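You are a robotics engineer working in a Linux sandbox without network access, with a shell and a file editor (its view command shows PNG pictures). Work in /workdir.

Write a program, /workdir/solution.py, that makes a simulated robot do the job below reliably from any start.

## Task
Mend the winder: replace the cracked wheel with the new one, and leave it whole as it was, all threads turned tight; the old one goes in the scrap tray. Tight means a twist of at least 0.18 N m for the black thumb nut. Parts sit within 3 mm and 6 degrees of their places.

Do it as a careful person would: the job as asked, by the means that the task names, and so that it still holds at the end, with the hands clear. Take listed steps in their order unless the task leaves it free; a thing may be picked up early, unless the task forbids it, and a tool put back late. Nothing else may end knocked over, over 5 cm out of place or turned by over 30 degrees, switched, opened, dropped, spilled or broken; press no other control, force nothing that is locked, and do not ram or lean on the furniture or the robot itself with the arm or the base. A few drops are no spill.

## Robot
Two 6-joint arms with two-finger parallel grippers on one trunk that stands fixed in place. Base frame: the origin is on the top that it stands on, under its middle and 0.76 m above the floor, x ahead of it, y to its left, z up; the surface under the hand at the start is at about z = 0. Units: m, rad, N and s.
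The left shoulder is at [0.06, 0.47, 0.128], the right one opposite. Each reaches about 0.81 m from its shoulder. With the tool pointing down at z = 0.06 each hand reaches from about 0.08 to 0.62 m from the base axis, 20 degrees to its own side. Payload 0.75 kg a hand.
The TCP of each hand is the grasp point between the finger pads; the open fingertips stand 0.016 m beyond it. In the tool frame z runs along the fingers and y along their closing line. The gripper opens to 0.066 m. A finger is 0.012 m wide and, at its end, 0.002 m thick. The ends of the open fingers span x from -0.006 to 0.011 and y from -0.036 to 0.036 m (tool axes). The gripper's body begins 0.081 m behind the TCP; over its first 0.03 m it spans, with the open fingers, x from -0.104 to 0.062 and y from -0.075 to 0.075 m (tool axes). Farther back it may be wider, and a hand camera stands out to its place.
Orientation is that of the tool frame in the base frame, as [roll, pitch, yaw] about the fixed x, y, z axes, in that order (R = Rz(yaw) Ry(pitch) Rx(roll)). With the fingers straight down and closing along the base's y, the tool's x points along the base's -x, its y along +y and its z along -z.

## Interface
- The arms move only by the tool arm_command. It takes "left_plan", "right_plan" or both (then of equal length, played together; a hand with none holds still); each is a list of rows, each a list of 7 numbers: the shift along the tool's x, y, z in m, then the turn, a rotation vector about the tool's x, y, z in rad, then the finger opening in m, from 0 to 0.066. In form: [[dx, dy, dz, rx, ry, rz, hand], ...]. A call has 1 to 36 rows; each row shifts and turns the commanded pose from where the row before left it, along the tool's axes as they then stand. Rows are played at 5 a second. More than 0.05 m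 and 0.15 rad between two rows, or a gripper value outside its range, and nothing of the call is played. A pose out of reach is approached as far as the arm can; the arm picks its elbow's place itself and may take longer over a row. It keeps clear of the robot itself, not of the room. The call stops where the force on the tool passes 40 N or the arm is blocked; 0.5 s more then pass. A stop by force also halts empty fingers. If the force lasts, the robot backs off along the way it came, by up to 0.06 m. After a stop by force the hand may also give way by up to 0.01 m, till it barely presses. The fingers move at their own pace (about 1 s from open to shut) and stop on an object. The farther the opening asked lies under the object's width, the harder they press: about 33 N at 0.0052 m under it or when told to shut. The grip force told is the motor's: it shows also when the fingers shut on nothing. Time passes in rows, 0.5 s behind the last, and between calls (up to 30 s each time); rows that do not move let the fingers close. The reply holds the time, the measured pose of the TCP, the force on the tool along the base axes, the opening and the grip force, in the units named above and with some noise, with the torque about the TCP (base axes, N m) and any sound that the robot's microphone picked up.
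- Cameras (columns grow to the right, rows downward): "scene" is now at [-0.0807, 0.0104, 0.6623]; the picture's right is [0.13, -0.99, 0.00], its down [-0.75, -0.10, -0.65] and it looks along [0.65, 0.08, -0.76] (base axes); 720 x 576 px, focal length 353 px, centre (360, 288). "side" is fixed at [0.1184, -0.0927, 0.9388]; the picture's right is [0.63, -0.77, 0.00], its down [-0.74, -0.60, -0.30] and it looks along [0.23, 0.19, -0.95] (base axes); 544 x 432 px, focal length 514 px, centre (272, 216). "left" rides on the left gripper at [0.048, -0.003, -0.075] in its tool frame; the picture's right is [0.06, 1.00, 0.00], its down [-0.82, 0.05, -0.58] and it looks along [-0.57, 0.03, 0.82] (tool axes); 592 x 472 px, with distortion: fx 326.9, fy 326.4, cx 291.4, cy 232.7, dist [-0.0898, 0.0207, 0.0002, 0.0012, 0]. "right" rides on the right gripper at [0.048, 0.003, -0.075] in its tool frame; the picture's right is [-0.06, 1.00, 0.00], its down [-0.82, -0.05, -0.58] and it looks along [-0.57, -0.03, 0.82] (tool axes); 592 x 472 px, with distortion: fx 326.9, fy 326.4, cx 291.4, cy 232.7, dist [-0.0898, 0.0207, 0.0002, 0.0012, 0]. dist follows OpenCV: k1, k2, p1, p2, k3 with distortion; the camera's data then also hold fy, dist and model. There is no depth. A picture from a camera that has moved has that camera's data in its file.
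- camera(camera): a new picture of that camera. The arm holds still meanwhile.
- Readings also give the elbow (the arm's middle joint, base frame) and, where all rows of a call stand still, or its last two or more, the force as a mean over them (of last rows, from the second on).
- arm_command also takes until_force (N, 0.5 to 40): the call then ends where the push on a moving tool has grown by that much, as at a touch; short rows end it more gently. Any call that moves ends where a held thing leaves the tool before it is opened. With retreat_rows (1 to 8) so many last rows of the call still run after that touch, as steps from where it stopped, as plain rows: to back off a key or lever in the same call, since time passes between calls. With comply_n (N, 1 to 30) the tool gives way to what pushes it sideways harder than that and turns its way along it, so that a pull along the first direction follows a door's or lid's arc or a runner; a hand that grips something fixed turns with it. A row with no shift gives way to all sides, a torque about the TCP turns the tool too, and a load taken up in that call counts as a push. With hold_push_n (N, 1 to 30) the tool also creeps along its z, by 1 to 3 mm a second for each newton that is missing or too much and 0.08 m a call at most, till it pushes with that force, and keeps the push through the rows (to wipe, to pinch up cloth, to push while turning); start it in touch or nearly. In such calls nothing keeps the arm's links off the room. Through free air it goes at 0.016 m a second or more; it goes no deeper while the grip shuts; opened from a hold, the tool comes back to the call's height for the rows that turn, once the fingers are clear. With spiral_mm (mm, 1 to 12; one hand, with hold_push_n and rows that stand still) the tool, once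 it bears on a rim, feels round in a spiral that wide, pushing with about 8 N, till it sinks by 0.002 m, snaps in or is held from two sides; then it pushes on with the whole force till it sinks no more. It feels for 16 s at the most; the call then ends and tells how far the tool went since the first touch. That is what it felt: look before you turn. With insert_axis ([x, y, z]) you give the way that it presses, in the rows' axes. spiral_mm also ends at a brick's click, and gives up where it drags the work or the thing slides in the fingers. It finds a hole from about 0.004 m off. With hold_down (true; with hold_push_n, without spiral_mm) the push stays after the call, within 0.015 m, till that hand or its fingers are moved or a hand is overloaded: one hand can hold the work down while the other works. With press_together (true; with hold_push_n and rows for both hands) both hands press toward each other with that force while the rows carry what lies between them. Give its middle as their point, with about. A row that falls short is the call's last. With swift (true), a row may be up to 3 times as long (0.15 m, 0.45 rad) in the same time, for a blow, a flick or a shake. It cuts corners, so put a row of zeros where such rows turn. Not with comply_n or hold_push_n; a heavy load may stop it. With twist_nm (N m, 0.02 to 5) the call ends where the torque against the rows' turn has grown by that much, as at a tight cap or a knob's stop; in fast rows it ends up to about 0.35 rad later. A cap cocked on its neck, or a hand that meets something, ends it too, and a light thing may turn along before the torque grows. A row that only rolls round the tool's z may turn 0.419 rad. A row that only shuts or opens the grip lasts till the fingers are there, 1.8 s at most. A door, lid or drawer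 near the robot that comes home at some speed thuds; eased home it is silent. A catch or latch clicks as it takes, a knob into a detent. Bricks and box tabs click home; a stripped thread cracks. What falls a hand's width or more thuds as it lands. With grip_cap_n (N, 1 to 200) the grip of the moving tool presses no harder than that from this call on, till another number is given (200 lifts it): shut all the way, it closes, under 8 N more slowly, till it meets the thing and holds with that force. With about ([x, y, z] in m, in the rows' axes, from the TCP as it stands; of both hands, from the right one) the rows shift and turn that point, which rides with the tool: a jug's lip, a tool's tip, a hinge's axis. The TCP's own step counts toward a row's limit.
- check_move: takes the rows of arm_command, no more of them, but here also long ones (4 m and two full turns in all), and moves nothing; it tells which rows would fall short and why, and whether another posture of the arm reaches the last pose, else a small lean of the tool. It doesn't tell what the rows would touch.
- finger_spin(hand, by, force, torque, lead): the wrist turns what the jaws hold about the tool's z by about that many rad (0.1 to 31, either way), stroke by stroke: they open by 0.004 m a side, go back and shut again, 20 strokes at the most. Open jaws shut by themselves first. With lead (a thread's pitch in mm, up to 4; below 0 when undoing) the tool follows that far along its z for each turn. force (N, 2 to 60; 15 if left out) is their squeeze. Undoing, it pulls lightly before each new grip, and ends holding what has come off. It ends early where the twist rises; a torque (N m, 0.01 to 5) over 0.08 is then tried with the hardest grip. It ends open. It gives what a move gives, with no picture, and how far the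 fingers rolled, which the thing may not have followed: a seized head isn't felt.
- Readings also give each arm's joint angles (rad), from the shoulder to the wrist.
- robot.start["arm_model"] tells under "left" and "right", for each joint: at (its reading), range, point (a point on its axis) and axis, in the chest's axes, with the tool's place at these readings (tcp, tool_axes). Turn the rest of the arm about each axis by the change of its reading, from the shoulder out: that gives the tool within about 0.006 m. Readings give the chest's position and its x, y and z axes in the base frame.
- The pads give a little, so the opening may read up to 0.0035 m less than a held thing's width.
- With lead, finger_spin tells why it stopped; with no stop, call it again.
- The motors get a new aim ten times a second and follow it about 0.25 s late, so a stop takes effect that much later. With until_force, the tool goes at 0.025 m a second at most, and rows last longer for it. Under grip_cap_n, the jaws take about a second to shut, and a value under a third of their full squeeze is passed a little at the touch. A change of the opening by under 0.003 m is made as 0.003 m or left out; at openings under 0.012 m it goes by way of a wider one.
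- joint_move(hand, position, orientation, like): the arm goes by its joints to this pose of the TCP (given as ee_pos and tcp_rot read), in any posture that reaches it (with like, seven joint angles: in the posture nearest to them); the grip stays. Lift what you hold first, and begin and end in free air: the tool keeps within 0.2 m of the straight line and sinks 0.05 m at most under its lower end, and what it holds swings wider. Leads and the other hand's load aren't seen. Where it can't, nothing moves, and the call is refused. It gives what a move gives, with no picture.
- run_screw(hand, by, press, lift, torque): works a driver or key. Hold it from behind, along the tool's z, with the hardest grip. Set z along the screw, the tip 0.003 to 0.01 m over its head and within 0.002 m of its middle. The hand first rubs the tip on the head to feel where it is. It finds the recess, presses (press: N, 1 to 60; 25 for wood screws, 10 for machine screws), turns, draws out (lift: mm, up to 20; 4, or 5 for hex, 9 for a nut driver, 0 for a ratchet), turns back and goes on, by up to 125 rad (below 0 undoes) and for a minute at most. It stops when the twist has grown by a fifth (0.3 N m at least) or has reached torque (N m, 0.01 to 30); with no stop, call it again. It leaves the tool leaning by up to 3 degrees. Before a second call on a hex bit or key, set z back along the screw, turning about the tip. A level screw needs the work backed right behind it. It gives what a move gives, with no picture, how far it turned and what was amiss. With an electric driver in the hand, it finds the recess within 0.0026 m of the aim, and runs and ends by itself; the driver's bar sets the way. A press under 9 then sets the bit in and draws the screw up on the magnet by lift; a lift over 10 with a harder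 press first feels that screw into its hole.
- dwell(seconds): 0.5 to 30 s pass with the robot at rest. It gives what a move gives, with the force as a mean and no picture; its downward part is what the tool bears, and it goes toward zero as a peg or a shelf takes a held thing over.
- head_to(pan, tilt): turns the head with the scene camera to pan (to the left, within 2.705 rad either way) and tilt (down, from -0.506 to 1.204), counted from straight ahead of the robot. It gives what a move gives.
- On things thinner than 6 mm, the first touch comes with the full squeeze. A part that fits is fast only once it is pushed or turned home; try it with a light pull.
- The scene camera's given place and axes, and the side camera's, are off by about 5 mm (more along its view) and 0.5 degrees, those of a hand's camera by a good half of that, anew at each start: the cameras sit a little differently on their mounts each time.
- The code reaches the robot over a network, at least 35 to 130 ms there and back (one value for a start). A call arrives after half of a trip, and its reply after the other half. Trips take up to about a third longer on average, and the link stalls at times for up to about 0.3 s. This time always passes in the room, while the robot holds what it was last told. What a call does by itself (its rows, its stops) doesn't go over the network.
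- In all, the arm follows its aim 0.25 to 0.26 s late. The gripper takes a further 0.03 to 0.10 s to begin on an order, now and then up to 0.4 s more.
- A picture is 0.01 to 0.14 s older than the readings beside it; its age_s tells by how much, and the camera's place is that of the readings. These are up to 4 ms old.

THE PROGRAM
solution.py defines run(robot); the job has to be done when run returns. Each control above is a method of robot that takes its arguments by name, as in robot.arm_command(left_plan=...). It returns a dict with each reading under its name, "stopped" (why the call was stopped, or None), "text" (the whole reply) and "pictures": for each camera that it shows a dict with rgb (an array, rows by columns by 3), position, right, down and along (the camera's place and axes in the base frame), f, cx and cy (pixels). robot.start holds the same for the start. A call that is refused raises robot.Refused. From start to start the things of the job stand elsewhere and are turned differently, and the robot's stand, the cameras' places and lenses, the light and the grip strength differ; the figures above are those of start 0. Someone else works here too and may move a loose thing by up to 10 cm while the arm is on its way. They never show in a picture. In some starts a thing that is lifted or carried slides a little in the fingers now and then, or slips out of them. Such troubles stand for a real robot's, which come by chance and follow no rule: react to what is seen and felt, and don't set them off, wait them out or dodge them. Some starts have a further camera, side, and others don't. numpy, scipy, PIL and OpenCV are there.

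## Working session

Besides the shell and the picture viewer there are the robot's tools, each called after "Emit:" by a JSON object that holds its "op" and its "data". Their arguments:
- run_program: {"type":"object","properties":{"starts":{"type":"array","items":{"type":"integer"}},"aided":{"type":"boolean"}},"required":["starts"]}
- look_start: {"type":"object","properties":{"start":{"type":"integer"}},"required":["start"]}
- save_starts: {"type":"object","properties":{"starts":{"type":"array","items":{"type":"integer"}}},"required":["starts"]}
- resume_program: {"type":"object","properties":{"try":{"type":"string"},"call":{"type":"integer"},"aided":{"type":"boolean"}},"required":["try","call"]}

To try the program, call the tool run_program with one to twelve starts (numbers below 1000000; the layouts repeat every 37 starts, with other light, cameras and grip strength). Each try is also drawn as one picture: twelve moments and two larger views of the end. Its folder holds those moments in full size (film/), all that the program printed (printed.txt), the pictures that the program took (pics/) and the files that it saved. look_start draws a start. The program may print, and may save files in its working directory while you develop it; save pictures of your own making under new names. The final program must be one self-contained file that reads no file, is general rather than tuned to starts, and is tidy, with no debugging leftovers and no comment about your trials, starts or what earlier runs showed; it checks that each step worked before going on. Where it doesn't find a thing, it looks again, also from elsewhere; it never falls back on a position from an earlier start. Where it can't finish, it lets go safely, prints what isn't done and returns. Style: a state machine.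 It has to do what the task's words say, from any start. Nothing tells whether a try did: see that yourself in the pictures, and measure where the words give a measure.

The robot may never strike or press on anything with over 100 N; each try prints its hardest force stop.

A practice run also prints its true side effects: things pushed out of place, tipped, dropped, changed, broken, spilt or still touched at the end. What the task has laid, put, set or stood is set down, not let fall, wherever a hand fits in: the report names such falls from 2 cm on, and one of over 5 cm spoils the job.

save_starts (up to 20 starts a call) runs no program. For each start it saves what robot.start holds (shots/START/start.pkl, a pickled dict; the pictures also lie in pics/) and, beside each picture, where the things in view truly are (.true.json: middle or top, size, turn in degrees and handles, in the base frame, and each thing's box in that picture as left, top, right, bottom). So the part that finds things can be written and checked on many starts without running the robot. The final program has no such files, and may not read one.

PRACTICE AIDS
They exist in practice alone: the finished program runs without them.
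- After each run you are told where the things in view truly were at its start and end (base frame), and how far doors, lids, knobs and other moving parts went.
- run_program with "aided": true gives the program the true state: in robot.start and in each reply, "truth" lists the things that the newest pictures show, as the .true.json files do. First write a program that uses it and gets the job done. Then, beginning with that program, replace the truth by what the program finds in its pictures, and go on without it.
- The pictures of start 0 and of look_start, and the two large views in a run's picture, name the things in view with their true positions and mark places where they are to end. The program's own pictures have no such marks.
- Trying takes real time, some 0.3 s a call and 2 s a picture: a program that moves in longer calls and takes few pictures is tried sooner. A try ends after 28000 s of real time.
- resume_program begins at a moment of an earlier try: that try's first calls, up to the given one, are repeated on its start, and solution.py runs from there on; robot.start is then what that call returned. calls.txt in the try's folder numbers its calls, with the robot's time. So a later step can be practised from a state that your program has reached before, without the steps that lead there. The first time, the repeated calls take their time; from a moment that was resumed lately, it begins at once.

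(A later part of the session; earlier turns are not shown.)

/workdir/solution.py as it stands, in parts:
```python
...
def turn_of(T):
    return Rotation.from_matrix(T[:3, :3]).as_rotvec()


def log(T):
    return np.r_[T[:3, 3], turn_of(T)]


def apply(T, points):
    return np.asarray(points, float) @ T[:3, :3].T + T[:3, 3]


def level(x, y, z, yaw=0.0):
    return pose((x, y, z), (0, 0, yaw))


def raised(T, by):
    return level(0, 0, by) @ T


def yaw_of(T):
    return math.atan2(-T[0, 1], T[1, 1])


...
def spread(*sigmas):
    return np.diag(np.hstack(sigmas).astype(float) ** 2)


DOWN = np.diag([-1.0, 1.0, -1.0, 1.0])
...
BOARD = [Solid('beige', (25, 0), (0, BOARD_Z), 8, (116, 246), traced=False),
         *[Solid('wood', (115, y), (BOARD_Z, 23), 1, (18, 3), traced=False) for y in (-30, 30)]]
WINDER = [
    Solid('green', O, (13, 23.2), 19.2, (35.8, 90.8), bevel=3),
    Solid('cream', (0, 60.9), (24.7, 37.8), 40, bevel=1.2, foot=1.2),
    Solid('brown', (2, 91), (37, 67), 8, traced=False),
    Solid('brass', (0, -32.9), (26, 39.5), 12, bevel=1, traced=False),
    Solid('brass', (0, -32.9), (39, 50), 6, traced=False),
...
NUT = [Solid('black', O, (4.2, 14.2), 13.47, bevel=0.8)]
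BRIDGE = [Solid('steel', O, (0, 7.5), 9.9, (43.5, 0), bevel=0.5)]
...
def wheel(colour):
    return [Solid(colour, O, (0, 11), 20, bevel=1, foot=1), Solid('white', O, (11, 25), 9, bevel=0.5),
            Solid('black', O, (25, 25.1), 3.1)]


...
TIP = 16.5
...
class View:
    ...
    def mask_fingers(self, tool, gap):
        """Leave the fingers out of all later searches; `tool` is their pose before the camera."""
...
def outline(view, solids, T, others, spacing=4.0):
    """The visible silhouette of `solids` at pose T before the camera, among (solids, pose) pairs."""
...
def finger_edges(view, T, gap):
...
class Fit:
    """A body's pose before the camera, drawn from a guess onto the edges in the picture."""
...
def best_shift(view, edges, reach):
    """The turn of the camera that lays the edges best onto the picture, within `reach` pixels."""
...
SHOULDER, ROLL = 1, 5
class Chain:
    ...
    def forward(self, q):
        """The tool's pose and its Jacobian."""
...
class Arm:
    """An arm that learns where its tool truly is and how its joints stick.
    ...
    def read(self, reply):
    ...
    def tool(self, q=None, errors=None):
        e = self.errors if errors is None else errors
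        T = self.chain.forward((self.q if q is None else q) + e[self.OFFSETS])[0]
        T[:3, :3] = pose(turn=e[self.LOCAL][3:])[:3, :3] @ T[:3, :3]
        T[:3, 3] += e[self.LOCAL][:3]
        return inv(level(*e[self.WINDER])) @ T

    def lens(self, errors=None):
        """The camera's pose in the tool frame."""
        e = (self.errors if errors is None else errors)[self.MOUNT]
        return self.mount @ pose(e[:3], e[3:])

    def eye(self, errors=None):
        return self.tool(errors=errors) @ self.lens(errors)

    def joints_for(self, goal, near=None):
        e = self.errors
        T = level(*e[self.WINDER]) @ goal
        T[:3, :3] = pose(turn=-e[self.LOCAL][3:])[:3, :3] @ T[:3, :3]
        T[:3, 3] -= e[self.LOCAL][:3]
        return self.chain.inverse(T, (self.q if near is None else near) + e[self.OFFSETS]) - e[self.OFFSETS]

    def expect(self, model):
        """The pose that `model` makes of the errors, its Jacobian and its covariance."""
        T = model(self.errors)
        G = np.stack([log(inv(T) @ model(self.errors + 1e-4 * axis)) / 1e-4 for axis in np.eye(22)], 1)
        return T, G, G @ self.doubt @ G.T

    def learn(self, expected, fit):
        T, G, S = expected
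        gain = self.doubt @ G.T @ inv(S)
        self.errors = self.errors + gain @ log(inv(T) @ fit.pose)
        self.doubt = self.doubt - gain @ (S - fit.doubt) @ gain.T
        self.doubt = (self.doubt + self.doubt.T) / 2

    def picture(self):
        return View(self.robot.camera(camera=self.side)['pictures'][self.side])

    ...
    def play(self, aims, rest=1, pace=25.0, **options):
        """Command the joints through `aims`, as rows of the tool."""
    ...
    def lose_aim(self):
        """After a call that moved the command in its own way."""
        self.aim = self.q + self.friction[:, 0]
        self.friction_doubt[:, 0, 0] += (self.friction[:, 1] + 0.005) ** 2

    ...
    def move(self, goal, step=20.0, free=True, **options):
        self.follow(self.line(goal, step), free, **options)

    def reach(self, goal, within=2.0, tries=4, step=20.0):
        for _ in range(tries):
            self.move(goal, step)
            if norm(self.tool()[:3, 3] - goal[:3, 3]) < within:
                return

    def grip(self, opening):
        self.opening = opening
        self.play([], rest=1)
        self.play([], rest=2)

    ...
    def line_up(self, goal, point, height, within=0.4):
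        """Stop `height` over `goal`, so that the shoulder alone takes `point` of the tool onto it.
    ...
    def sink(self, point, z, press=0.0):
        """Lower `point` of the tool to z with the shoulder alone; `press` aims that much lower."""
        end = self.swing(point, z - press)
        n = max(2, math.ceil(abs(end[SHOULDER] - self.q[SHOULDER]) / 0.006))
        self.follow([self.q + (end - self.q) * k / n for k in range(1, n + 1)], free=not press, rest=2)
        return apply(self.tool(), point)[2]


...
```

```bash
cd /workdir; ls runs/006_start0/pics; cat dev/grid.py; python dev/grid.py dev/a.png 3 0.9 runs/006_start0/pics/*left.png; head -40 runs/006_start0/printed.txt | cut -c1-220
```

```text
000_left.json
000_left.png
000_right.json
000_right.png
000_scene.json
000_scene.png
000_side.json
000_side.png
004_left.json
004_left.png
006_left.json
006_left.png
009_left.json
009_left.png
013_left.json
013_left.png
023_left.json
023_left.png
026_left.json
026_left.png
029_left.json
029_left.png
032_left.json
032_left.png
034_left.json
034_left.png
036_left.json
036_left.png
import sys,cv2,numpy as np,os
# grid.py out cols scale [crop=x0,y0,x1,y1] files...
out=sys.argv[1]; cols=int(sys.argv[2]); sc=float(sys.argv[3]); fs=sys.argv[4:]
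crop=None
if fs[0].startswith('crop='): crop=list(map(int,fs[0][5:].split(','))); fs=fs[1:]
ims=[]
for f in fs:
    im=cv2.imread(f)
    if crop: im=im[crop[1]:crop[3],crop[0]:crop[2]]
    g=min(2.0,110/max(im.mean(),1)); im=np.clip(im*max(g*0.8,1),0,255).astype(np.uint8)
    im=cv2.resize(im,None,fx=sc,fy=sc,interpolation=cv2.INTER_CUBIC if sc>1 else cv2.INTER_AREA)
    if ims and im.shape!=ims[0].shape: im=cv2.resize(im,ims[0].shape[1::-1])
    cv2.putText(im,os.path.basename(f)[:-4],(4,16),0,0.5,(0,255,255),1); ims.append(im)
while len(ims)%cols: ims.append(ims[0]*0)
cv2.imwrite(out,np.vstack([np.hstack(ims[i:i+cols]) for i in range(0,len(ims),cols)]))
  fingers 0.95 [-0.39  0.05  4.23]
 pic 3 share 0.8 294 jump [ 2.22 -5.98 -0.59] [1.86 1.04 0.37] tool [-13.42   6.02 169.98] tilt [-1.45  1.21 -0.02]
  fingers 1.0 [-0.4   0.1   4.27]
 pic 5 share 0.91 272 jump [ 0.31 -0.82 -0.19] [-0.51  0.01  0.05] tool [ -0.18  -1.24 132.76] tilt [0.69 0.19 0.  ]
  fingers 0.98 [-0.43  0.53  4.31]
 pic 7 share 0.98 369 jump [0.39 0.17 0.06] [-0.   -0.07  0.02] tool [ 20.26  -1.13 128.33] tilt [-0.31 -0.51  0.  ]
 pic 11 share 0.94 307 jump [0.67 0.16 0.31] [-0.07 -0.04  0.01] tool [ 40.42   0.17 101.99] tilt [-0.27  0.04 -0.  ]
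line_up True 7 [[ -1.25 -12.24   4.21   3.88  -4.11  -1.19]
 [  2.72  26.17  10.92   2.97   5.02   4.61]]
 pic 19 share 0.93 284 jump [0.59 0.12 0.21] [-0.08  0.    0.03] tool [41.06 -1.13 96.29] tilt [-1.56 -0.77  0.01]
sink 59.53280999915404
 pic 21 share 0.96 216 jump [ 0.1   0.08 -0.04] [-0.03  0.01  0.02] tool [40.11  0.04 76.07] tilt [-0.07  0.15 -0.  ]
gap 25.9
 pic 24 share 0.97 222 jump [0.21 0.1  0.07] [-0.03  0.02  0.03] tool [39.9  -0.33 75.02] tilt [-0.12  0.3  -0.  ]
t: 94.1
left_ee_pos: [0.3603, 0.0045, 0.1131]
left_tcp_rot: [3.115, 0.039, -2.088]
left_contact_force: [-4.3, 7.5, -3.8]
left_ft_torque: [-0.19, -0.03, -0.01]
left_finger_gap: 0.0657
left_finger_force: 0.0
left_joint angles: [1.005, 0.843, 0.0, 0.628, -0.021, 1.71, 2.058]
left_elbow: [0.201, 0.2469, 0.283]
right_ee_pos: [0.2145, -0.3624, 0.2246]
right_tcp_rot: [3.113, 0.021, 3.14]
right_contact_force: [-0.4, 0.4, 0.2]
right_ft_torque: [0.01, -0.01, 0.01]
right_finger_gap: 0.066
right_finger_force: 0.0
right_joint angles: [0.595, -0.592, 0.0, 2.115, 0.012, 1.585, 0.597]
right_elbow: [-0.0379, -0.5359, 0.4101]
chest position: [0.0001, 0.0, 0.128]
chest axes: [[1.0, 0.0, 0.0], [0.0, 1.0, 0.0], [0.0, 0.0, 1.0]]
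head pan, tilt: [0.129, 0.86]
stopped: the force on the tool changed by as much as was asked; the commanded pose is now the measured one
fingers rolled: -1.257
strokes: 3
  fingers 0.94 [-0.38  0.49  4.29]
 pic 26 share 0.76 171 jump [-0.11 -0.34  0.49] [ 0.16 -0.13  0.04] tool [ 42.43  -1.5  112.69] tilt [ 0.75 -0.66 -0.  ]
[array([274.,   0.,  67.]), array([356.,   1.,  67.])]
```

View /workdir/dev/a.png

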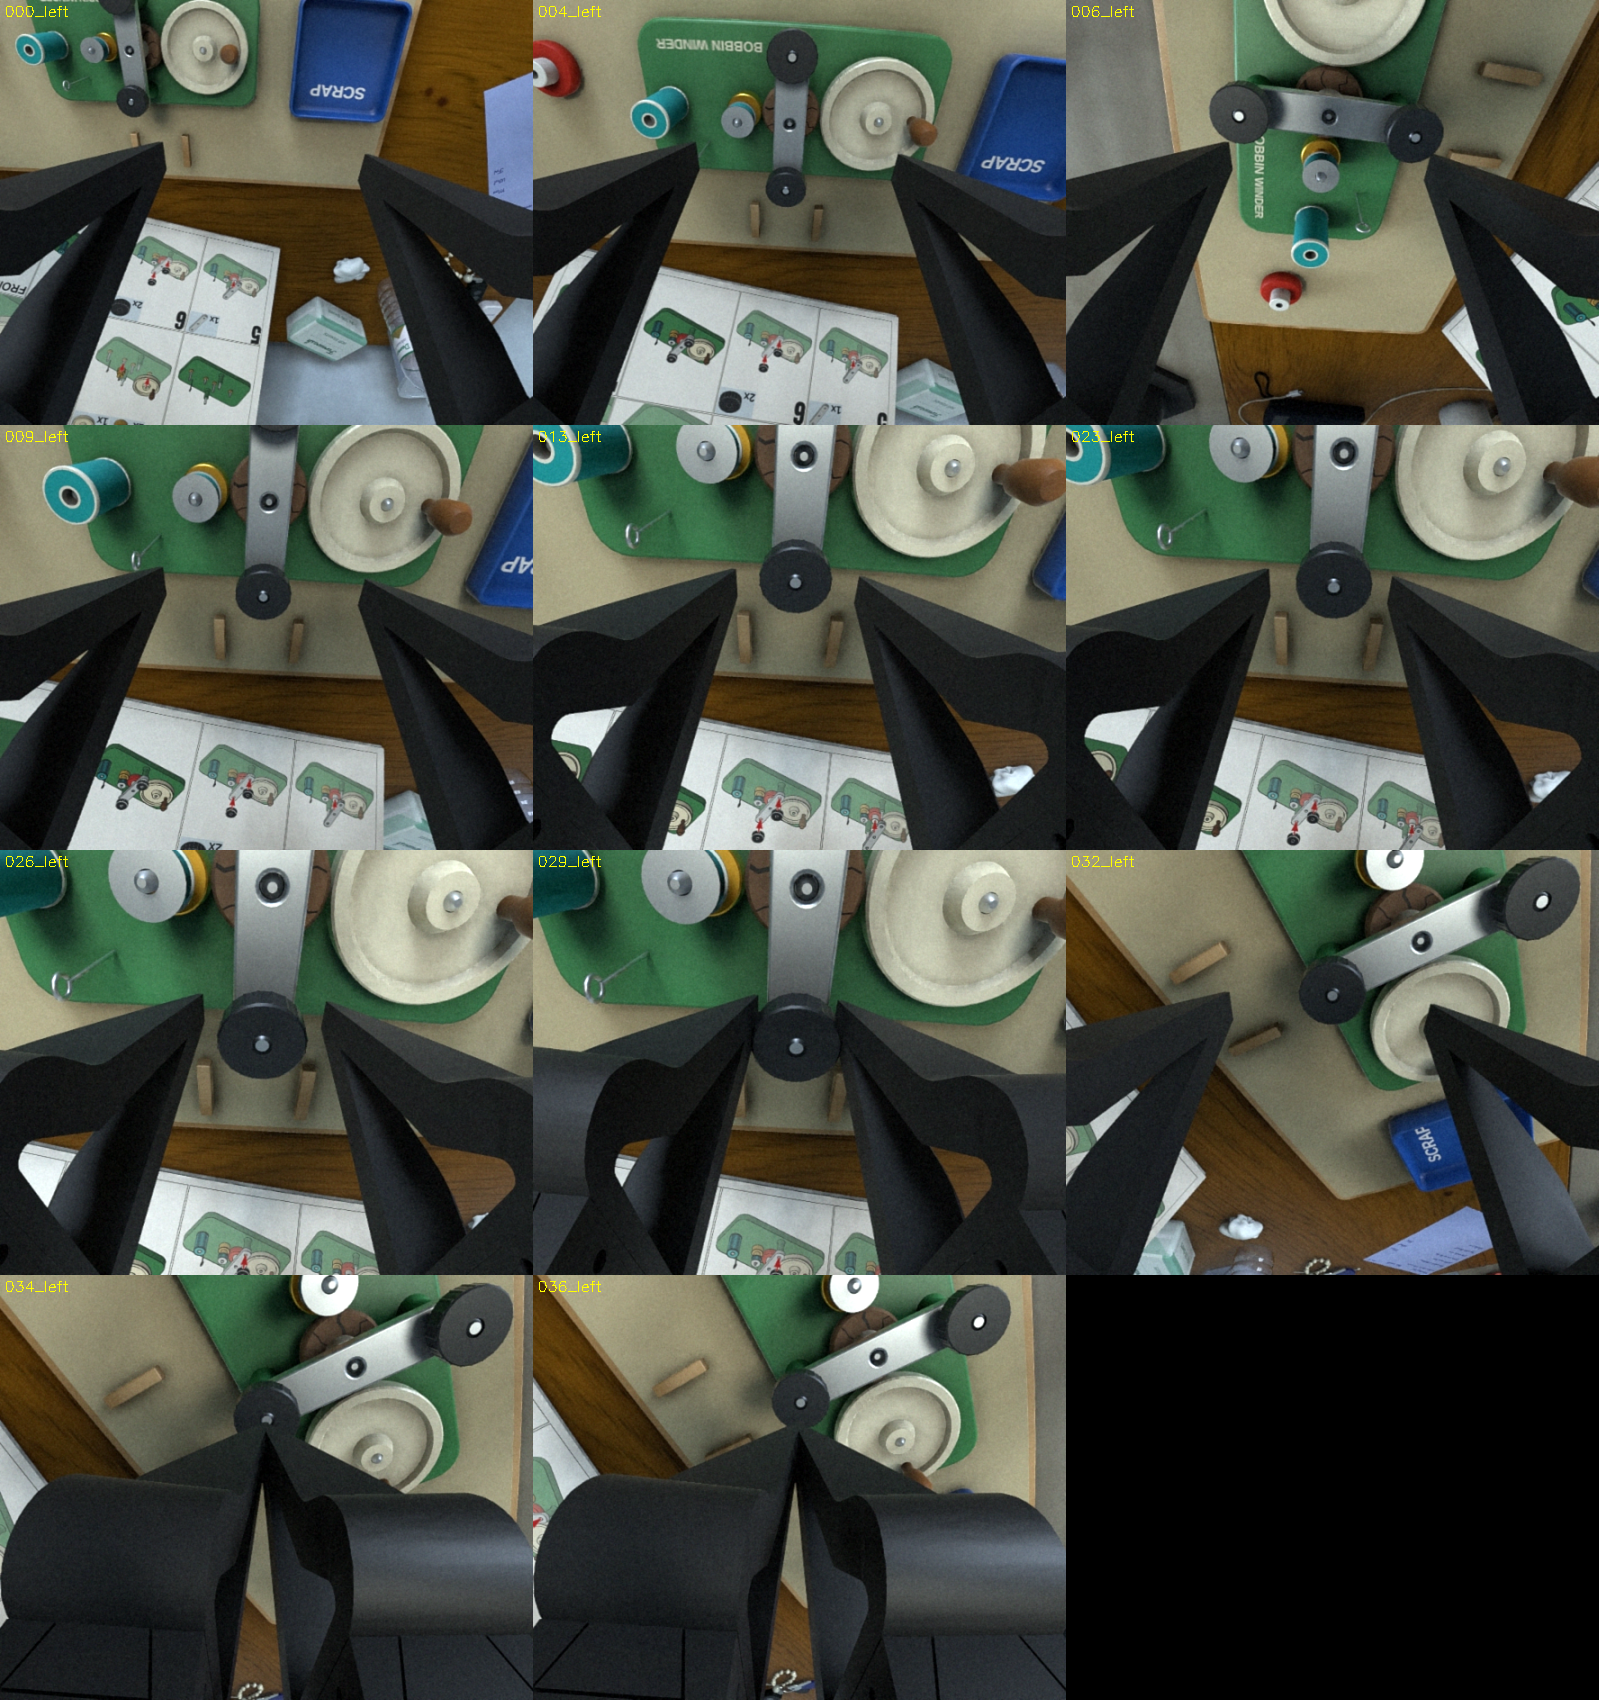

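View /workdir/start0/pics/000_scene.png

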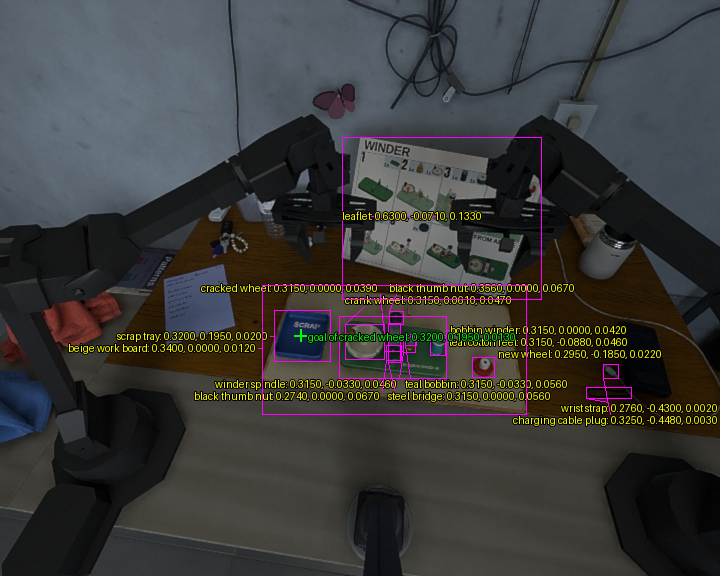

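```bash
cd /workdir; python - <<'E'
import pickle,json
s=pickle.load(open('shots/0/start.pkl','rb'))
print(s['arm_model']['left'])
print(open('shots/0/pics/000_left.true.json').read()[:3000])
E
cat > dev/tail0.py <<'E'

import pickle, io, base64, time
np.set_printoptions(precision=2, suppress=True, linewidth=200)
class Rec:
    def __init__(s, robot): s.r=robot; s.start=robot.start; s.Refused=robot.Refused; s.log=[]; s.truth=robot.start.get('truth'); s.notes=[]; s.n0=0
    def __getattr__(s, n):
        def f(**k):
            r=getattr(s.r,n)(**k); s.log.append((n,k,r)); s.truth=r.get('truth',s.truth); return r
        return f
    def n(s): return s.n0+len(s.log)
    def save(s): pickle.dump((s.start,s.log,s.notes),open('log.pkl','wb'))
    def dump(s,name,obj):
        class P(pickle.Pickler):
            def persistent_id(p,o):
                if o is s: return 'ROBOT'
                if isinstance(o,type) and globals().get(o.__name__) is o and o.__module__==Rec.__module__: return o.__name__
                if isinstance(o,list):
                    for k in SHARED:
                        if globals().get(k) is o: return k
                return None
        with open(f'cp_{s.n():03d}_{name}.pkl','wb') as f: P(f).dump((s.n(),obj))
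    def load(s,data):
        class U(pickle.Unpickler):
            def persistent_load(u,k): return s if k=='ROBOT' else globals()[k]
        s.n0,obj=U(io.BytesIO(base64.b64decode(data))).load(); return obj
SHARED=['NUT','BRIDGE','TRAY','WINDER','BOARD','OLD_WHEEL','NEW_WHEEL']
def true(robot, name, near=None):
    return [np.r_[np.array(t['centre'])*1000,t.get('turn',t.get('yaw',0))] for t in robot.truth if t['name']==name and 'centre' in t]
E
cat > dev/look0.py <<'E'
def look(arm, things, wide=False, tag=''):
    view=arm.picture(); 
    if arm.gap>60:
        ex=arm.expect(lambda e: inv(arm.lens(e)))
        f=Fit(view,lambda T: finger_edges(view,T,arm.gap),ex[0],ex[2]+spread([.1]*3,[.001]*3),(20,8,4,2.5) if wide else (4,2.5))
        if f.share>.5: arm.learn((ex[0],ex[1],ex[2]+spread([.1]*3,[.001]*3)),f)
    view.mask_fingers(inv(arm.lens()),arm.gap)
    ex=arm.expect(lambda e: inv(arm.eye(e)))
    at=lambda T,sp=4: outline(view,WINDER,T,[(BOARD,T)]+[(s,T@p) for s,p in things],sp)
    start=best_shift(view,at(ex[0],8),60)@ex[0] if wide else None
    f=Fit(view,at,ex[0],ex[2],(12,8,4,2.5) if wide else (8,4,2.5),start)
    before=arm.tool()
    if f.share>.5: arm.learn(ex,f)
    d=log(inv(before)@arm.tool())
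    print(tag,'pic',arm.robot.n(),'share',round(f.share,2),f.count,'jump',d[:3],'tool',arm.tool()[:3,3],'tilt',np.degrees(turn_of(level(0,0,0,-yaw_of(arm.tool()))@arm.tool()@DOWN))[:2])
    arm.robot.notes.append((arm.robot.n(),arm.eye(),arm.lens(),arm.gap))
    return view
def roll(arm, by, opening=None, pace=0.41, rest=1, **options):
    n=max(1,math.ceil(abs(by)/pace))
    if opening is not None: arm.opening=opening
    rows=[[0,0,0,0,0,-by/n,arm.opening/1000]]*n+[[0]*6+[arm.opening/1000]]*rest
    arm.read(arm.robot.arm_command(**{arm.side+'_plan':rows},**options)); arm.aim[ROLL]+=by
    if arm.reply['stopped']: print('STOP',arm.reply['stopped']); arm.lose_aim()
def state(arm,tag):
    r=arm.reply; s=arm.side
    print(tag,arm.robot.n(),'t',r['t'],'tip',apply(arm.tool(),(0,0,TIP)),'q6 %.3f'%arm.q[5],'lag',np.round((arm.aim-arm.q)*1000).astype(int),'gap %.1f'%arm.gap,'F',r[s+'_contact_force'],'M',r[s+'_ft_torque'])
E
cat > dev/e5.py <<'E'
def run(robot):
    R=Rec(robot)
    try:
        L=Arm(R,'left'); B=Arm(R,'right')
        W=true(R,'bobbin winder')[0]
        for a in (L,B): a.errors[12:14]=W[:2]
        B.move(level(220-W[0],-360-W[1],220)@DOWN)
        things=[(NUT,level(41,0,60)),(NUT,level(-41,0,60)),(BRIDGE,level(0,0,52)),(wheel('brown'),level(0,0,26))]
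        L.move(level(-10,10,170)@DOWN); look(L,things,True)
        L.move(level(0,0,135,-1.5)@DOWN); look(L,things,True)
        L.move(level(20,0,125)@DOWN); look(L,things)
        L.grip(36)
        goal=level(41,0,65.5+TIP)@DOWN; tip=(0,0,TIP)
        L.reach(raised(goal,20)); look(L,things)
        n=len(R.log); ok=L.line_up(goal,tip,14); print('line_up',ok,len(R.log)-n); look(L,things)
        print('sink',L.sink(tip,65.5)); look(L,things)
        R.dump('at_nut',(L,B,things))
        home=L.q[5]
        for i in range(5):
            roll(L,-2.7-L.aim[5]); state(L,'back')
            L.grip(0); state(L,'grip')
            roll(L,0.1,pace=0.03); state(L,'crack')
            roll(L,2.7-L.aim[5]); state(L,'turn')
            L.grip(34); roll(L,home-L.aim[5]); look(L,things); print(true(R,'black thumb nut'))
            R.dump('stroke',(L,B,things))
            if max(t[2] for t in true(R,'black thumb nut'))>71: break
    finally: R.save()
E
cat src/[a-d]_*.py dev/tail0.py dev/look0.py dev/e5.py > solution.py
```

```text
{'at': [0.90216, 0.3084, 0.0, 1.04371, -0.00035, 1.80188, 0.89937], 'range': [[-3.05433, 3.05433], [-1.81514, 1.22173], [0.0, 0.0], [0.03491, 3.10669], [-3.05433, 3.05433], [-1.8326, 2.19911], [-3.05433, 3.05433]], 'point': [[0.06, 0.47, -0.048], [0.06, 0.47, 0.0], [0.06, 0.47, 0.0], [0.1516, 0.354, 0.2678], [0.2726, 0.2008, 0.3112], [0.3332, 0.1242, 0.3329], [0.3324, 0.1253, 0.2281]], 'axis': [[0.0, 0.0, -1.0], [0.7847, 0.6199, 0.0], [0.0, 0.0, 0.0], [0.7847, 0.6199, 0.0], [-0.6051, 0.766, -0.2169], [0.7846, 0.62, 0.0004], [0.0074, -0.01, 0.9999]], 'slides': [False, False, False, False, False, False, False], 'tcp': [0.3318, 0.1262, 0.1331], 'tool_axes': [[-1.0, 0.0019, 0.0066], [0.002, 0.9999, 0.01], [-0.0066, 0.01, -0.9999]]}
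{"time_s": 0.0, "things": [{"name": "crank wheel", "centre": [0.315, 0.061, 0.047], "size": [0.08, 0.08, 0.041], "yaw": -90.0, "tilt": 0, "foot_top_z": [0.026, 0.067], "box": [177, -1, 276, 106]}, {"name": "winder spindle", "centre": [0.315, -0.033, 0.046], "size": [0.024, 0.023, 0.04], "yaw": -90.0, "tilt": 0, "foot_top_z": [0.026, 0.066], "box": [97, 35, 134, 69]}, {"name": "teal bobbin", "centre": [0.315, -0.033, 0.056], "size": [0.02, 0.019, 0.012], "yaw": -90.0, "tilt": 0, "foot_top_z": [0.05, 0.062], "box": [88, 39, 122, 71]}, {"name": "teal cotton reel", "centre": [0.315, -0.088, 0.046], "size": [0.025, 0.024, 0.04], "yaw": -90.0, "tilt": 0, "foot_top_z": [0.026, 0.066], "box": [16, 33, 78, 74]}, {"name": "new wheel", "centre": [0.295, -0.185, 0.022], "size": [0.04, 0.039, 0.025], "yaw": -90.0, "tilt": 0, "foot_top_z": [0.009, 0.034]}, {"name": "steel bridge", "centre": [0.315, 0.0, 0.056], "size": [0.02, 0.106, 0.008], "yaw": -90.0, "tilt": 0, "foot_top_z": [0.052, 0.06], "box": [121, -17, 172, 119]}, {"name": "black thumb nut", "centre": [0.274, 0.0, 0.067], "size": [0.027, 0.026, 0.014], "yaw": -90.0, "tilt": 0, "foot_top_z": [0.06, 0.074], "box": [105, -16, 151, 19]}, {"name": "black thumb nut", "centre": [0.356, 0.0, 0.067], "size": [0.027, 0.026, 0.014], "yaw": -90.0, "tilt": 0, "foot_top_z": [0.06, 0.074], "box": [129, 93, 167, 131]}, {"name": "cracked wheel", "centre": [0.315, 0.0, 0.039], "size": [0.04, 0.039, 0.025], "yaw": -90.0, "tilt": 0, "foot_top_z": [0.026, 0.051], "box": [143, 25, 182, 78]}, {"name": "scrap tray", "top": [0.32, 0.195, 0.013], "size": [0.094, 0.104], "yaw": -90.0}, {"name": "scrap tray", "centre": [0.32, 0.195, 0.02], "size": [0.1, 0.11, 0.022], "yaw": -90.0, "tilt": 0, "foot_top_z": [0.009, 0.031], "box": [320, -8, 462, 138]}, {"name":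 "bobbin winder", "centre": [0.315, 0.0, 0.042], "size": [0.22, 0.112, 0.065], "yaw": -90.0, "tilt": 0, "foot_top_z": [0.009, 0.074], "box": [22, -19, 289, 126]}, {"name": "beige work board", "centre": [0.34, 0.0, 0.012], "size": [0.52, 0.26, 0.023], "yaw": -90.0, "tilt": 0, "foot_top_z": [0.0, 0.023], "box": [-15, -15, 480, 212]}, {"name": "leaflet", "centre": [0.63, -0.071, 0.133], "size": [0.42, 0.193, 0.265], "yaw": -103.0, "tilt": 0, "foot_top_z": [0.0, 0.265], "box": [-15, 241, 311, 485]}, {"name": "wrist strap", "centre": [0.276, -0.43, 0.002], "corners": [[0.291, -0.466, 0.002], [0.274, -0.388, 0.002], [0.266, -0.39, 0.002], [0.277, -0.468, 0.002]], "top_z": 0.002}, {"name": "charging cable plug", "centre": [0.325, -0.448, 0.003], "size": [0.011, 0.006, 0.03], "yaw": -54.0, "tilt": 90, "foot_top_z": [0.0, 0.006]}]}
```

Emit:
{"op": "run_program", "data": {"starts": [0], "aided": true}}

```text
start 0: the program ran to its end; ended at 108 s after 70 calls; force stops 1, the hardest at 40 N; side effects: bw nut1 is still touched; picture: runs/007_start0/film.png
truly, at the start (base frame, m): crank wheel middle [0.315, 0.061, 0.047], turned -90.0 degrees; winder spindle middle [0.315, -0.033, 0.046], turned -90.0 degrees; teal bobbin middle [0.315, -0.033, 0.056], turned -90.0 degrees; teal cotton reel middle [0.315, -0.088, 0.046], turned -90.0 degrees; new wheel middle [0.295, -0.185, 0.022], turned -90.0 degrees; steel bridge middle [0.315, 0.0, 0.056], turned -90.0 degrees; black thumb nut middle [0.274, 0.0, 0.067], turned -90.0 degrees; black thumb nut middle [0.356, 0.0, 0.067], turned -90.0 degrees; cracked wheel middle [0.315, 0.0, 0.039], turned -90.0 degrees; scrap tray top [0.32, 0.195, 0.013], turned -90.0 degrees; scrap tray middle [0.32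, 0.195, 0.02], turned -90.0 degrees; bobbin winder middle [0.315, 0.0, 0.042], turned -90.0 degrees; beige work board middle [0.34, 0.0, 0.012], turned -90.0 degrees; leaflet middle [0.63, -0.071, 0.133], turned -103.0 degrees; wrist strap middle [0.276, -0.43, 0.002]; charging cable plug middle [0.325, -0.448, 0.003], turned -54.0 degrees
truly, at the end (base frame, m): crank wheel middle [0.335, 0.044, 0.047], turned -92.0 degrees; winder spindle middle [0.33, -0.049, 0.046], turned -93.0 degrees; teal bobbin middle [0.33, -0.048, 0.056], turned -93.0 degrees; teal cotton reel middle [0.327, -0.104, 0.046], turned -94.0 degrees; new wheel middle [0.295, -0.185, 0.022], turned -90.0 degrees; steel bridge middle [0.332, -0.017, 0.056], turned -94.0 degrees; black thumb nut middle [0.291, -0.014, 0.067], turned -93.0 degrees; black thumb nut middle [0.373, -0.019, 0.07], turned -40.0 degrees; cracked wheel middle [0.332, -0.016, 0.039], turned -93.0 degrees; scrap tray top [0.32, 0.194, 0.013], turned -90.0 degrees; bobbin winder middle [0.332, -0.016, 0.042], turned -93.0 degrees; beige work board middle [0.34, -0.001, 0.012], turned -90.0 degrees; scrap tray middle [0.32, 0.194, 0.02], turned -90.0 degrees; wrist strap middle [0.276, -0.43, 0.002]; charging cable plug middle [0.325, -0.448, 0.003], turned -54.0 degrees; leaflet middle [0.63, -0.071, 0.133], turned -103.0 degrees
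 lag [-1 -6 15  7 -5  2] gap 24.8 F [-4.7, 8.5, -1.5] M [-0.02, -0.09, -0.07]
turn 39 t 60.4 tip [41.47 -1.46 61.  ] q6 2.690 lag [-1 -2 10  2 -2 10] gap 24.8 F [-2.0, 2.7, 0.4] M [0.07, 0.05, -0.07]
 pic 43 share 0.97 219 jump [ 0.53  0.08 -0.05] tool [41.28 -1.01 77.73] tilt [0.13 0.39]
[array([274.,   0.,  67., -90.]), array([356.,   0.,  69., 166.])]
back 44 t 68.2 tip [40.85  0.4  61.02] q6 -2.693 lag [ -1  -3  11   3 -10  -7] gap 33.7 F [-7.2, 9.8, -1.6] M [-0.15, -0.06, 0.01]
grip 46 t 70.1 tip [40.76 -0.07 60.94] q6 -2.697 lag [-1 -3 11  2 -9 -3] gap 25.9 F [1.0, -2.3, 5.7] M [0.23, 0.05, 0.06]
crack 47 t 71.7 tip [40.65 -0.24 60.97] q6 -2.606 lag [ -1  -7  20   3 -16   6] gap 25.9 F [-9.2, 14.3, -0.6] M [-0.25, -0.17, -0.04]
turn 48 t 75.1 tip [41.28  0.03 61.57] q6 2.698 lag [-1 -1 10  4 -8  2] gap 25.9 F [1.2, -0.4, 5.4] M [0.14, 0.19, -0.09]
 pic 52 share 0.97 217 jump [0.47 0.33 0.12] tool [41.03 -0.49 76.9 ] tilt [0.19 0.38]
[array([274.,   0.,  67., -90.]), array([356.,   0.,  70., 115.])]
back 53 t 82.3 tip [41.76 -0.76 58.95] q6 -2.693 lag [-1 -3  5  4  3 -7] gap 33.8 F [3.8, -6.3, 3.4] M [0.13, 0.15, 0.0]
grip 55 t 84.2 tip [42.48 -0.68 59.02] q6 -2.683 lag [  0  -4   7   5   3 -17] gap 26.4 F [-1.3, 3.5, 0.5] M [0.12, -0.01, 0.24]
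crack 56 t 85.8 tip [42.58 -0.98 59.17] q6 -2.595 lag [-1 -5  9  7  3 -5] gap 25.2 F [-5.0, 7.7, -0.7] M [-0.04, -0.13, 0.08]
STOP stopped in row 8 (left hand): the force on the tool passed its limit at 40 N (the readings are from after the stop); the commanded pose is now the measured one
turn 57 t 87.9 tip [41.   11.35 58.92] q6 -0.396 lag [ -1 -14   5   2  -6  -2] gap 18.3 F [2.7, -4.6, 3.5] M [-0.07, 0.07, 0.02]
 pic 61 share 0.14 30 jump [0. 0. 0.] tool [30.81 12.52 76.06] tilt [4.14 3.17]
[array([284., -13.,  67., -90.]), array([ 366.,  -13.,   70., -156.])]
back 62 t 95.4 tip [62.84 25.67 60.43] q6 -2.695 lag [ 35 -11   5  30  -4  -5] gap 32.8 F [8.9, 4.2, 4.3] M [-0.21, -0.09, 0.14]
grip 64 t 97.8 tip [44.81 13.37 60.32] q6 -2.709 lag [  5 -11   5   5  -4   9] gap 0.0 F [0.8, 0.6, 3.1] M [0.05, 0.0, 0.04]
crack 65 t 99.4 tip [44.07 12.72 60.19] q6 -2.620 lag [  5 -11   5   2  -3  20] gap 0.0 F [-1.5, 4.4, -0.2] M [-0.11, -0.1, 0.0]
turn 66 t 102.8 tip [32.38  7.33 59.86] q6 2.683 lag [-15 -10   0  -7  -8  17] gap 0.0 F [-2.0, -5.7, 7.8] M [0.11, -0.07, -0.1]
 pic 70 share 0.15 29 jump [0. 0. 0.] tool [51.02 18.79 79.54] tilt [3.41 0.7 ]
[array([291., -14.,  67., -93.]), array([373., -19.,  70., -40.])]
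```

```bash
cd /workdir; cut -c1-200 runs/007_start0/printed.txt | head -40; ls runs/007_start0 runs/007_start0/pics | tr '\n' ' '
```

```text
 pic 3 share 0.8 294 jump [ 2.21 -5.92 -0.61] tool [-13.48   6.06 169.95] tilt [-1.47  1.19]
 pic 5 share 0.92 276 jump [ 0.16 -0.79 -0.27] tool [ -0.93  -0.82 130.36] tilt [0.59 0.44]
 pic 7 share 0.98 368 jump [0.5  0.34 0.22] tool [ 20.66  -0.94 127.31] tilt [-0.03 -0.1 ]
 pic 12 share 0.95 314 jump [0.65 0.43 0.4 ] tool [ 39.77   0.08 102.23] tilt [0.06 0.18]
line_up True 10
 pic 23 share 0.92 279 jump [0.39 0.04 0.09] tool [41.57 -1.03 96.98] tilt [-1.32 -0.59]
sink 67.07434739546399
 pic 25 share 0.96 235 jump [ 0.3  -0.02 -0.13] tool [41.12 -1.32 83.7 ] tilt [-0.33  0.13]
back 26 t 39.0 tip [41.69 -0.79 62.32] q6 -2.690 lag [ -1  -1  12   5  -6 -10] gap 36.0 F [0.2, 0.4, 1.9] M [0.02, 0.08, 0.0]
grip 28 t 41.0 tip [42.14 -0.74 62.18] q6 -2.697 lag [-1 -1 11  6 -4 -3] gap 25.9 F [0.2, 0.7, 4.3] M [0.04, 0.09, 0.0]
crack 29 t 42.5 tip [42.23 -0.72 62.19] q6 -2.609 lag [-1 -1 11  6 -4  9] gap 25.9 F [-0.5, 1.8, 3.4] M [-0.01, 0.02, -0.08]
turn 30 t 45.9 tip [41.63 -1.28 62.74] q6 2.691 lag [-2 -1 13  4 -6  9] gap 25.7 F [2.9, -4.5, 5.9] M [0.27, 0.19, -0.06]
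 pic 34 share 0.99 222 jump [0.68 0.07 0.29] tool [41.37 -1.6  79.04] tilt [0.02 0.23]
[array([274.,   0.,  67., -90.]), array([ 356.,    0.,   68., -142.])]
back 35 t 53.5 tip [41.89 -1.23 60.72] q6 -2.691 lag [-1 -5 15  5 -5 -9] gap 33.7 F [-5.6, 8.8, -1.2] M [-0.18, -0.05, 0.02]
grip 37 t 55.4 tip [42.15 -1.03 60.63] q6 -2.697 lag [-2 -5 15  7 -5 -3] gap 24.8 F [-0.9, 2.5, 2.4] M [0.06, 0.01, 0.01]
crack 38 t 57.0 tip [42.26 -1.   60.65] q6 -2.602 lag [-1 -6 15  7 -5  2] gap 24.8 F [-4.7, 8.5, -1.5] M [-0.02, -0.09, -0.07]
turn 39 t 60.4 tip [41.47 -1.46 61.  ] q6 2.690 lag [-1 -2 10  2 -2 10] gap 24.8 F [-2.0, 2.7, 0.4] M [0.07, 0.05, -0.07]
 pic 43 share 0.97 219 jump [ 0.53  0.08 -0.05] tool [41.28 -1.01 77.73] tilt [0.13 0.39]
[array([274.,   0.,  67., -90.]), array([356.,   0.,  69., 166.])]
back 44 t 68.2 tip [40.85  0.4  61.02] q6 -2.693 lag [ -1  -3  11   3 -10  -7] gap 33.7 F [-7.2, 9.8, -1.6] M [-0.15, -0.06, 0.01]
grip 46 t 70.1 tip [40.76 -0.07 60.94] q6 -2.697 lag [-1 -3 11  2 -9 -3] gap 25.9 F [1.0, -2.3, 5.7] M [0.23, 0.05, 0.06]
crack 47 t 71.7 tip [40.65 -0.24 60.97] q6 -2.606 lag [ -1  -7  20   3 -16   6] gap 25.9 F [-9.2, 14.3, -0.6] M [-0.25, -0.17, -0.04]
turn 48 t 75.1 tip [41.28  0.03 61.57] q6 2.698 lag [-1 -1 10  4 -8  2] gap 25.9 F [1.2, -0.4, 5.4] M [0.14, 0.19, -0.09]
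 pic 52 share 0.97 217 jump [0.47 0.33 0.12] tool [41.03 -0.49 76.9 ] tilt [0.19 0.38]
[array([274.,   0.,  67., -90.]), array([356.,   0.,  70., 115.])]
back 53 t 82.3 tip [41.76 -0.76 58.95] q6 -2.693 lag [-1 -3  5  4  3 -7] gap 33.8 F [3.8, -6.3, 3.4] M [0.13, 0.15, 0.0]
grip 55 t 84.2 tip [42.48 -0.68 59.02] q6 -2.683 lag [  0  -4   7   5   3 -17] gap 26.4 F [-1.3, 3.5, 0.5] M [0.12, -0.01, 0.24]
crack 56 t 85.8 tip [42.58 -0.98 59.17] q6 -2.595 lag [-1 -5  9  7  3 -5] gap 25.2 F [-5.0, 7.7, -0.7] M [-0.04, -0.13, 0.08]
STOP stopped in row 8 (left hand): the force on the tool passed its limit at 40 N (the readings are from after the stop); the commanded pose is now the measured one
turn 57 t 87.9 tip [41.   11.35 58.92] q6 -0.396 lag [ -1 -14   5   2  -6  -2] gap 18.3 F [2.7, -4.6, 3.5] M [-0.07, 0.07, 0.02]
 pic 61 share 0.14 30 jump [0. 0. 0.] tool [30.81 12.52 76.06] tilt [4.14 3.17]
[array([284., -13.,  67., -90.]), array([ 366.,  -13.,   70., -156.])]
back 62 t 95.4 tip [62.84 25.67 60.43] q6 -2.695 lag [ 35 -11   5  30  -4  -5] gap 32.8 F [8.9, 4.2, 4.3] M [-0.21, -0.09, 0.14]
grip 64 t 97.8 tip [44.81 13.37 60.32] q6 -2.709 lag [  5 -11   5   5  -4   9] gap 0.0 F [0.8, 0.6, 3.1] M [0.05, 0.0, 0.04]
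crack 65 t 99.4 tip [44.07 12.72 60.19] q6 -2.620 lag [  5 -11   5   2  -3  20] gap 0.0 F [-1.5, 4.4, -0.2] M [-0.11, -0.1, 0.0]
turn 66 t 102.8 tip [32.38  7.33 59.86] q6 2.683 lag [-15 -10   0  -7  -8  17] gap 0.0 F [-2.0, -5.7, 7.8] M [0.11, -0.07, -0.1]
 pic 70 share 0.15 29 jump [0. 0. 0.] tool [51.02 18.79 79.54] tilt [3.41 0.7 ]
[array([291., -14.,  67., -93.]), array([373., -19.,  70., -40.])]
runs/007_start0: calls.txt cp_025_at_nut.pkl cp_034_stroke.pkl cp_043_stroke.pkl cp_052_stroke.pkl cp_061_stroke.pkl cp_070_stroke.pkl film film.png log.pkl pics printed.txt solution.py  runs/007_start0/pics: 000_left.json 000_left.png 000_right.json 000_right.png 000_scene.json 000_scene.png 000_side.json 000_side.png 004_left.json 004_left.png 006_left.json 006_left.png 009_left.json 009_left.png 014_left.json 014_left.png 028_left.json 028_left.png 030_left.json 030_left.png 041_left.json 041_left.png 052_left.json 052_left.png 063_left.json 063_left.png 074_left.json 074_left.png 085_left.json 085_left.png 
```

```bash
cd /workdir; cat > dev/e6.py <<'E'
def st(L,tag):
    r=L.reply; T,J=L.chain.forward(L.q); J=J.copy(); J[:3]/=1000
    F=np.r_[r.get('left_mean force',r['left_contact_force']),r['left_ft_torque']]
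    print(f'{tag:10s}','t %5.1f'%r['t'],'p',T[:3,3],'lag',np.round((L.aim-L.q)*1000,1),'tau',-(J.T@F))
def run(robot):
    R=Rec(robot)
    try:
        L=Arm(R,'left'); B=Arm(R,'right')
        B.move(level(220,-360,220)@DOWN)
        goal=level(350,0,130)@DOWN
        for dz in (30,-30):
            L.move(raised(goal,dz)); st(L,'from')
            L.move(goal,step=5); st(L,'arrive')
            for d in (1,2,5,10):
                L.read(R.dwell(seconds=d)); st(L,'dwell%d'%d)
            for a in (.05,-.05,.4,-.4,2,-2,-3,3,-3,3):
                roll(L,a); st(L,'roll%g'%a)
            L.grip(20); st(L,'grip'); L.grip(66); st(L,'grip')
        # decaying shake of the command
        for dz in (30,-30,30,-30):
            L.move(raised(goal,dz)); L.move(goal,step=5); st(L,'arrive')
            c=L.joints_for(goal)+np.array([0,-11,2,2,0,0])*1e-3
            amp=np.array([6,28,14,8,8,0])*1e-3
            aims=[c+amp*(-1)**(k//2)*(1-(k//2)/12) for k in range(24)]+[c]
            L.play(aims,pace=50); st(L,'shaken')
    finally: R.save()
E
cat src/[a-d]_*.py dev/tail0.py dev/look0.py dev/e6.py > solution.py
```

```text
(no output)
```

Emit:
{"op": "run_program", "data": {"starts": [0], "aided": true}}

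```text
start 0: the program ran to its end; ended at 135 s after 53 calls; force stops 0; side effects: none; picture: runs/008_start0/film.png
truly, at the start (base frame, m): crank wheel middle [0.315, 0.061, 0.047], turned -90.0 degrees; winder spindle middle [0.315, -0.033, 0.046], turned -90.0 degrees; teal bobbin middle [0.315, -0.033, 0.056], turned -90.0 degrees; teal cotton reel middle [0.315, -0.088, 0.046], turned -90.0 degrees; new wheel middle [0.295, -0.185, 0.022], turned -90.0 degrees; steel bridge middle [0.315, 0.0, 0.056], turned -90.0 degrees; black thumb nut middle [0.274, 0.0, 0.067], turned -90.0 degrees; black thumb nut middle [0.356, 0.0, 0.067], turned -90.0 degrees; cracked wheel middle [0.315, 0.0, 0.039], turned -90.0 degrees; scrap tray top [0.32, 0.195, 0.013], turned -90.0 degrees; scrap tray middle [0.32, 0.195, 0.02], turned -90.0 degrees; bobbin winder middle [0.315, 0.0, 0.042], turned -90.0 degrees; beige work board middle [0.34, 0.0, 0.012], turned -90.0 degrees; leaflet middle [0.63, -0.071, 0.133], turned -103.0 degrees; wrist strap middle [0.276, -0.43, 0.002]; charging cable plug middle [0.325, -0.448, 0.003], turned -54.0 degrees
truly, at the end (base frame, m): crank wheel middle [0.315, 0.061, 0.047], turned -90.0 degrees; winder spindle middle [0.315, -0.033, 0.046], turned -90.0 degrees; teal bobbin middle [0.315, -0.033, 0.056], turned -90.0 degrees; teal cotton reel middle [0.315, -0.088, 0.046], turned -90.0 degrees; new wheel middle [0.295, -0.185, 0.022], turned -90.0 degrees; steel bridge middle [0.315, 0.0, 0.056], turned -90.0 degrees; black thumb nut middle [0.274, 0.0, 0.067], turned -90.0 degrees; black thumb nut middle [0.356, 0.0, 0.067], turned -90.0 degrees; cracked wheel middle [0.315, 0.0, 0.039], turned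 -90.0 degrees; scrap tray top [0.32, 0.195, 0.013], turned -90.0 degrees; bobbin winder middle [0.315, 0.0, 0.042], turned -90.0 degrees; beige work board middle [0.34, 0.0, 0.012], turned -90.0 degrees; scrap tray middle [0.32, 0.195, 0.02], turned -90.0 degrees; wrist strap middle [0.276, -0.43, 0.002]; charging cable plug middle [0.325, -0.448, 0.003], turned -54.0 degrees; leaflet middle [0.63, -0.071, 0.133], turned -103.0 degrees
tau [-0.05 -0.24 -0.92 -0.02 -0.92 -0.03]
roll0.05   t  76.2 p [350.03  -1.32 129.69] lag [-2.9  1.1  8.1  1.1 -7.9  5.5] tau [-0.37 -1.51 -3.   -0.09 -2.54  0.05]
roll-0.05  t  77.2 p [350.09  -1.3  129.69] lag [-2.7  1.   8.1  1.2 -7.8 -2.4] tau [-0.37 -0.4  -1.26 -0.15 -1.27 -0.01]
roll0.4    t  78.2 p [350.46  -1.21 129.67] lag [-2.6  0.3  9.4  2.4 -8.2  6.4] tau [-0.16 -1.38 -2.42 -0.09 -1.98  0.04]
roll-0.4   t  79.2 p [350.51  -1.28 129.68] lag [-2.5  0.3  9.5  2.4 -8.  -5.4] tau [-0.23 -0.62 -1.28 -0.04 -1.11 -0.04]
roll2      t  81.0 p [350.95  -1.66 129.82] lag [-2.3 -0.5 11.4  2.5 -5.9  1.3] tau [0.12 2.   2.   0.01 1.03 0.01]
roll-2     t  82.8 p [350.36  -1.49 128.84] lag [-2.5 -1.3  9.6  1.2 -7.6 -4.4] tau [-0.02 -0.57 -2.12 -0.02 -2.09 -0.  ]
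roll-3     t  85.2 p [350.98  -1.12 128.18] lag [-2.2 -1.5  7.8  4.5 -5.1 -2.4] tau [ 0.16 -0.74 -1.93  0.03 -1.76 -0.04]
roll3      t  87.6 p [351.    -1.03 129.24] lag [-1.6 -1.6 11.6  2.5 -9.5  2.6] tau [0.22 1.3  1.19 0.02 0.5  0.03]
roll-3     t  90.0 p [351.73  -1.7  128.09] lag [-1.5 -2.8 10.   4.5 -2.5 -2.3] tau [-0.34 -0.12 -0.74 -0.1  -0.75 -0.02]
roll3      t  92.4 p [351.17  -1.16 127.93] lag [-1.2 -3.1 10.   1.9 -7.2  2.5] tau [ 0.38 -1.04 -2.02  0.11 -1.68  0.05]
grip       t  94.9 p [351.39  -1.35 127.93] lag [-1.1 -4.3 12.1  2.  -7.6  1.7] tau [ 0.02 -1.03 -1.86  0.01 -1.48 -0.02]
grip       t  98.3 p [351.19  -1.42 127.99] lag [-1.1 -4.2 12.1  0.8 -7.8  1.5] tau [-0.09 -0.56 -0.79  0.03 -0.55  0.02]
arrive     t 101.9 p [350.92   0.1  128.03] lag [  2.9 -54.1  49.4  -0.8 -30.4  -2.6] tau [ 0.68  1.84  4.    0.17  3.54 -0.04]
shaken     t 107.7 p [348.93  -0.63 124.74] lag [ -2.4 -18.5  -1.8   2.5   3.1  -1.7] tau [-0.17  1.3   3.19 -0.1   2.89  0.  ]
arrive     t 111.2 p [349.8    0.38 128.83] lag [-4.3  7.  -2.3  5.9  0.9 -6.7] tau [ 0.1  -2.61 -4.02  0.02 -2.94 -0.02]
shaken     t 117.0 p [351.45   0.04 135.79] lag [  1.4 -16.9  32.4   4.4 -21.6  -0.5] tau [0.34 0.69 1.04 0.17 0.74 0.  ]
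arrive     t 120.2 p [348.84   1.29 127.17] lag [  1.6 -30.7  -4.4   0.1   6.3   2.9] tau [ 0.04  1.1   3.76 -0.04  3.57  0.02]
shaken     t 126.0 p [350.43  -0.01 130.96] lag [  0.4 -14.6  11.9   2.7  -7.1  -0.8] tau [-0.44  0.6   1.22 -0.08  1.    0.03]
arrive     t 129.4 p [348.97   0.59 127.78] lag [ 1.6  0.2  0.5  0.4 -1.7  4.3] tau [ 0.35 -2.11 -3.52  0.2  -2.7   0.02]
shaken     t 135.2 p [350.25  -0.37 130.62] lag [ -0.3 -19.2  19.3   2.9 -12.3  -1.7] tau [ 0.18  0.29  0.73  0.15  0.67 -0.  ]
```

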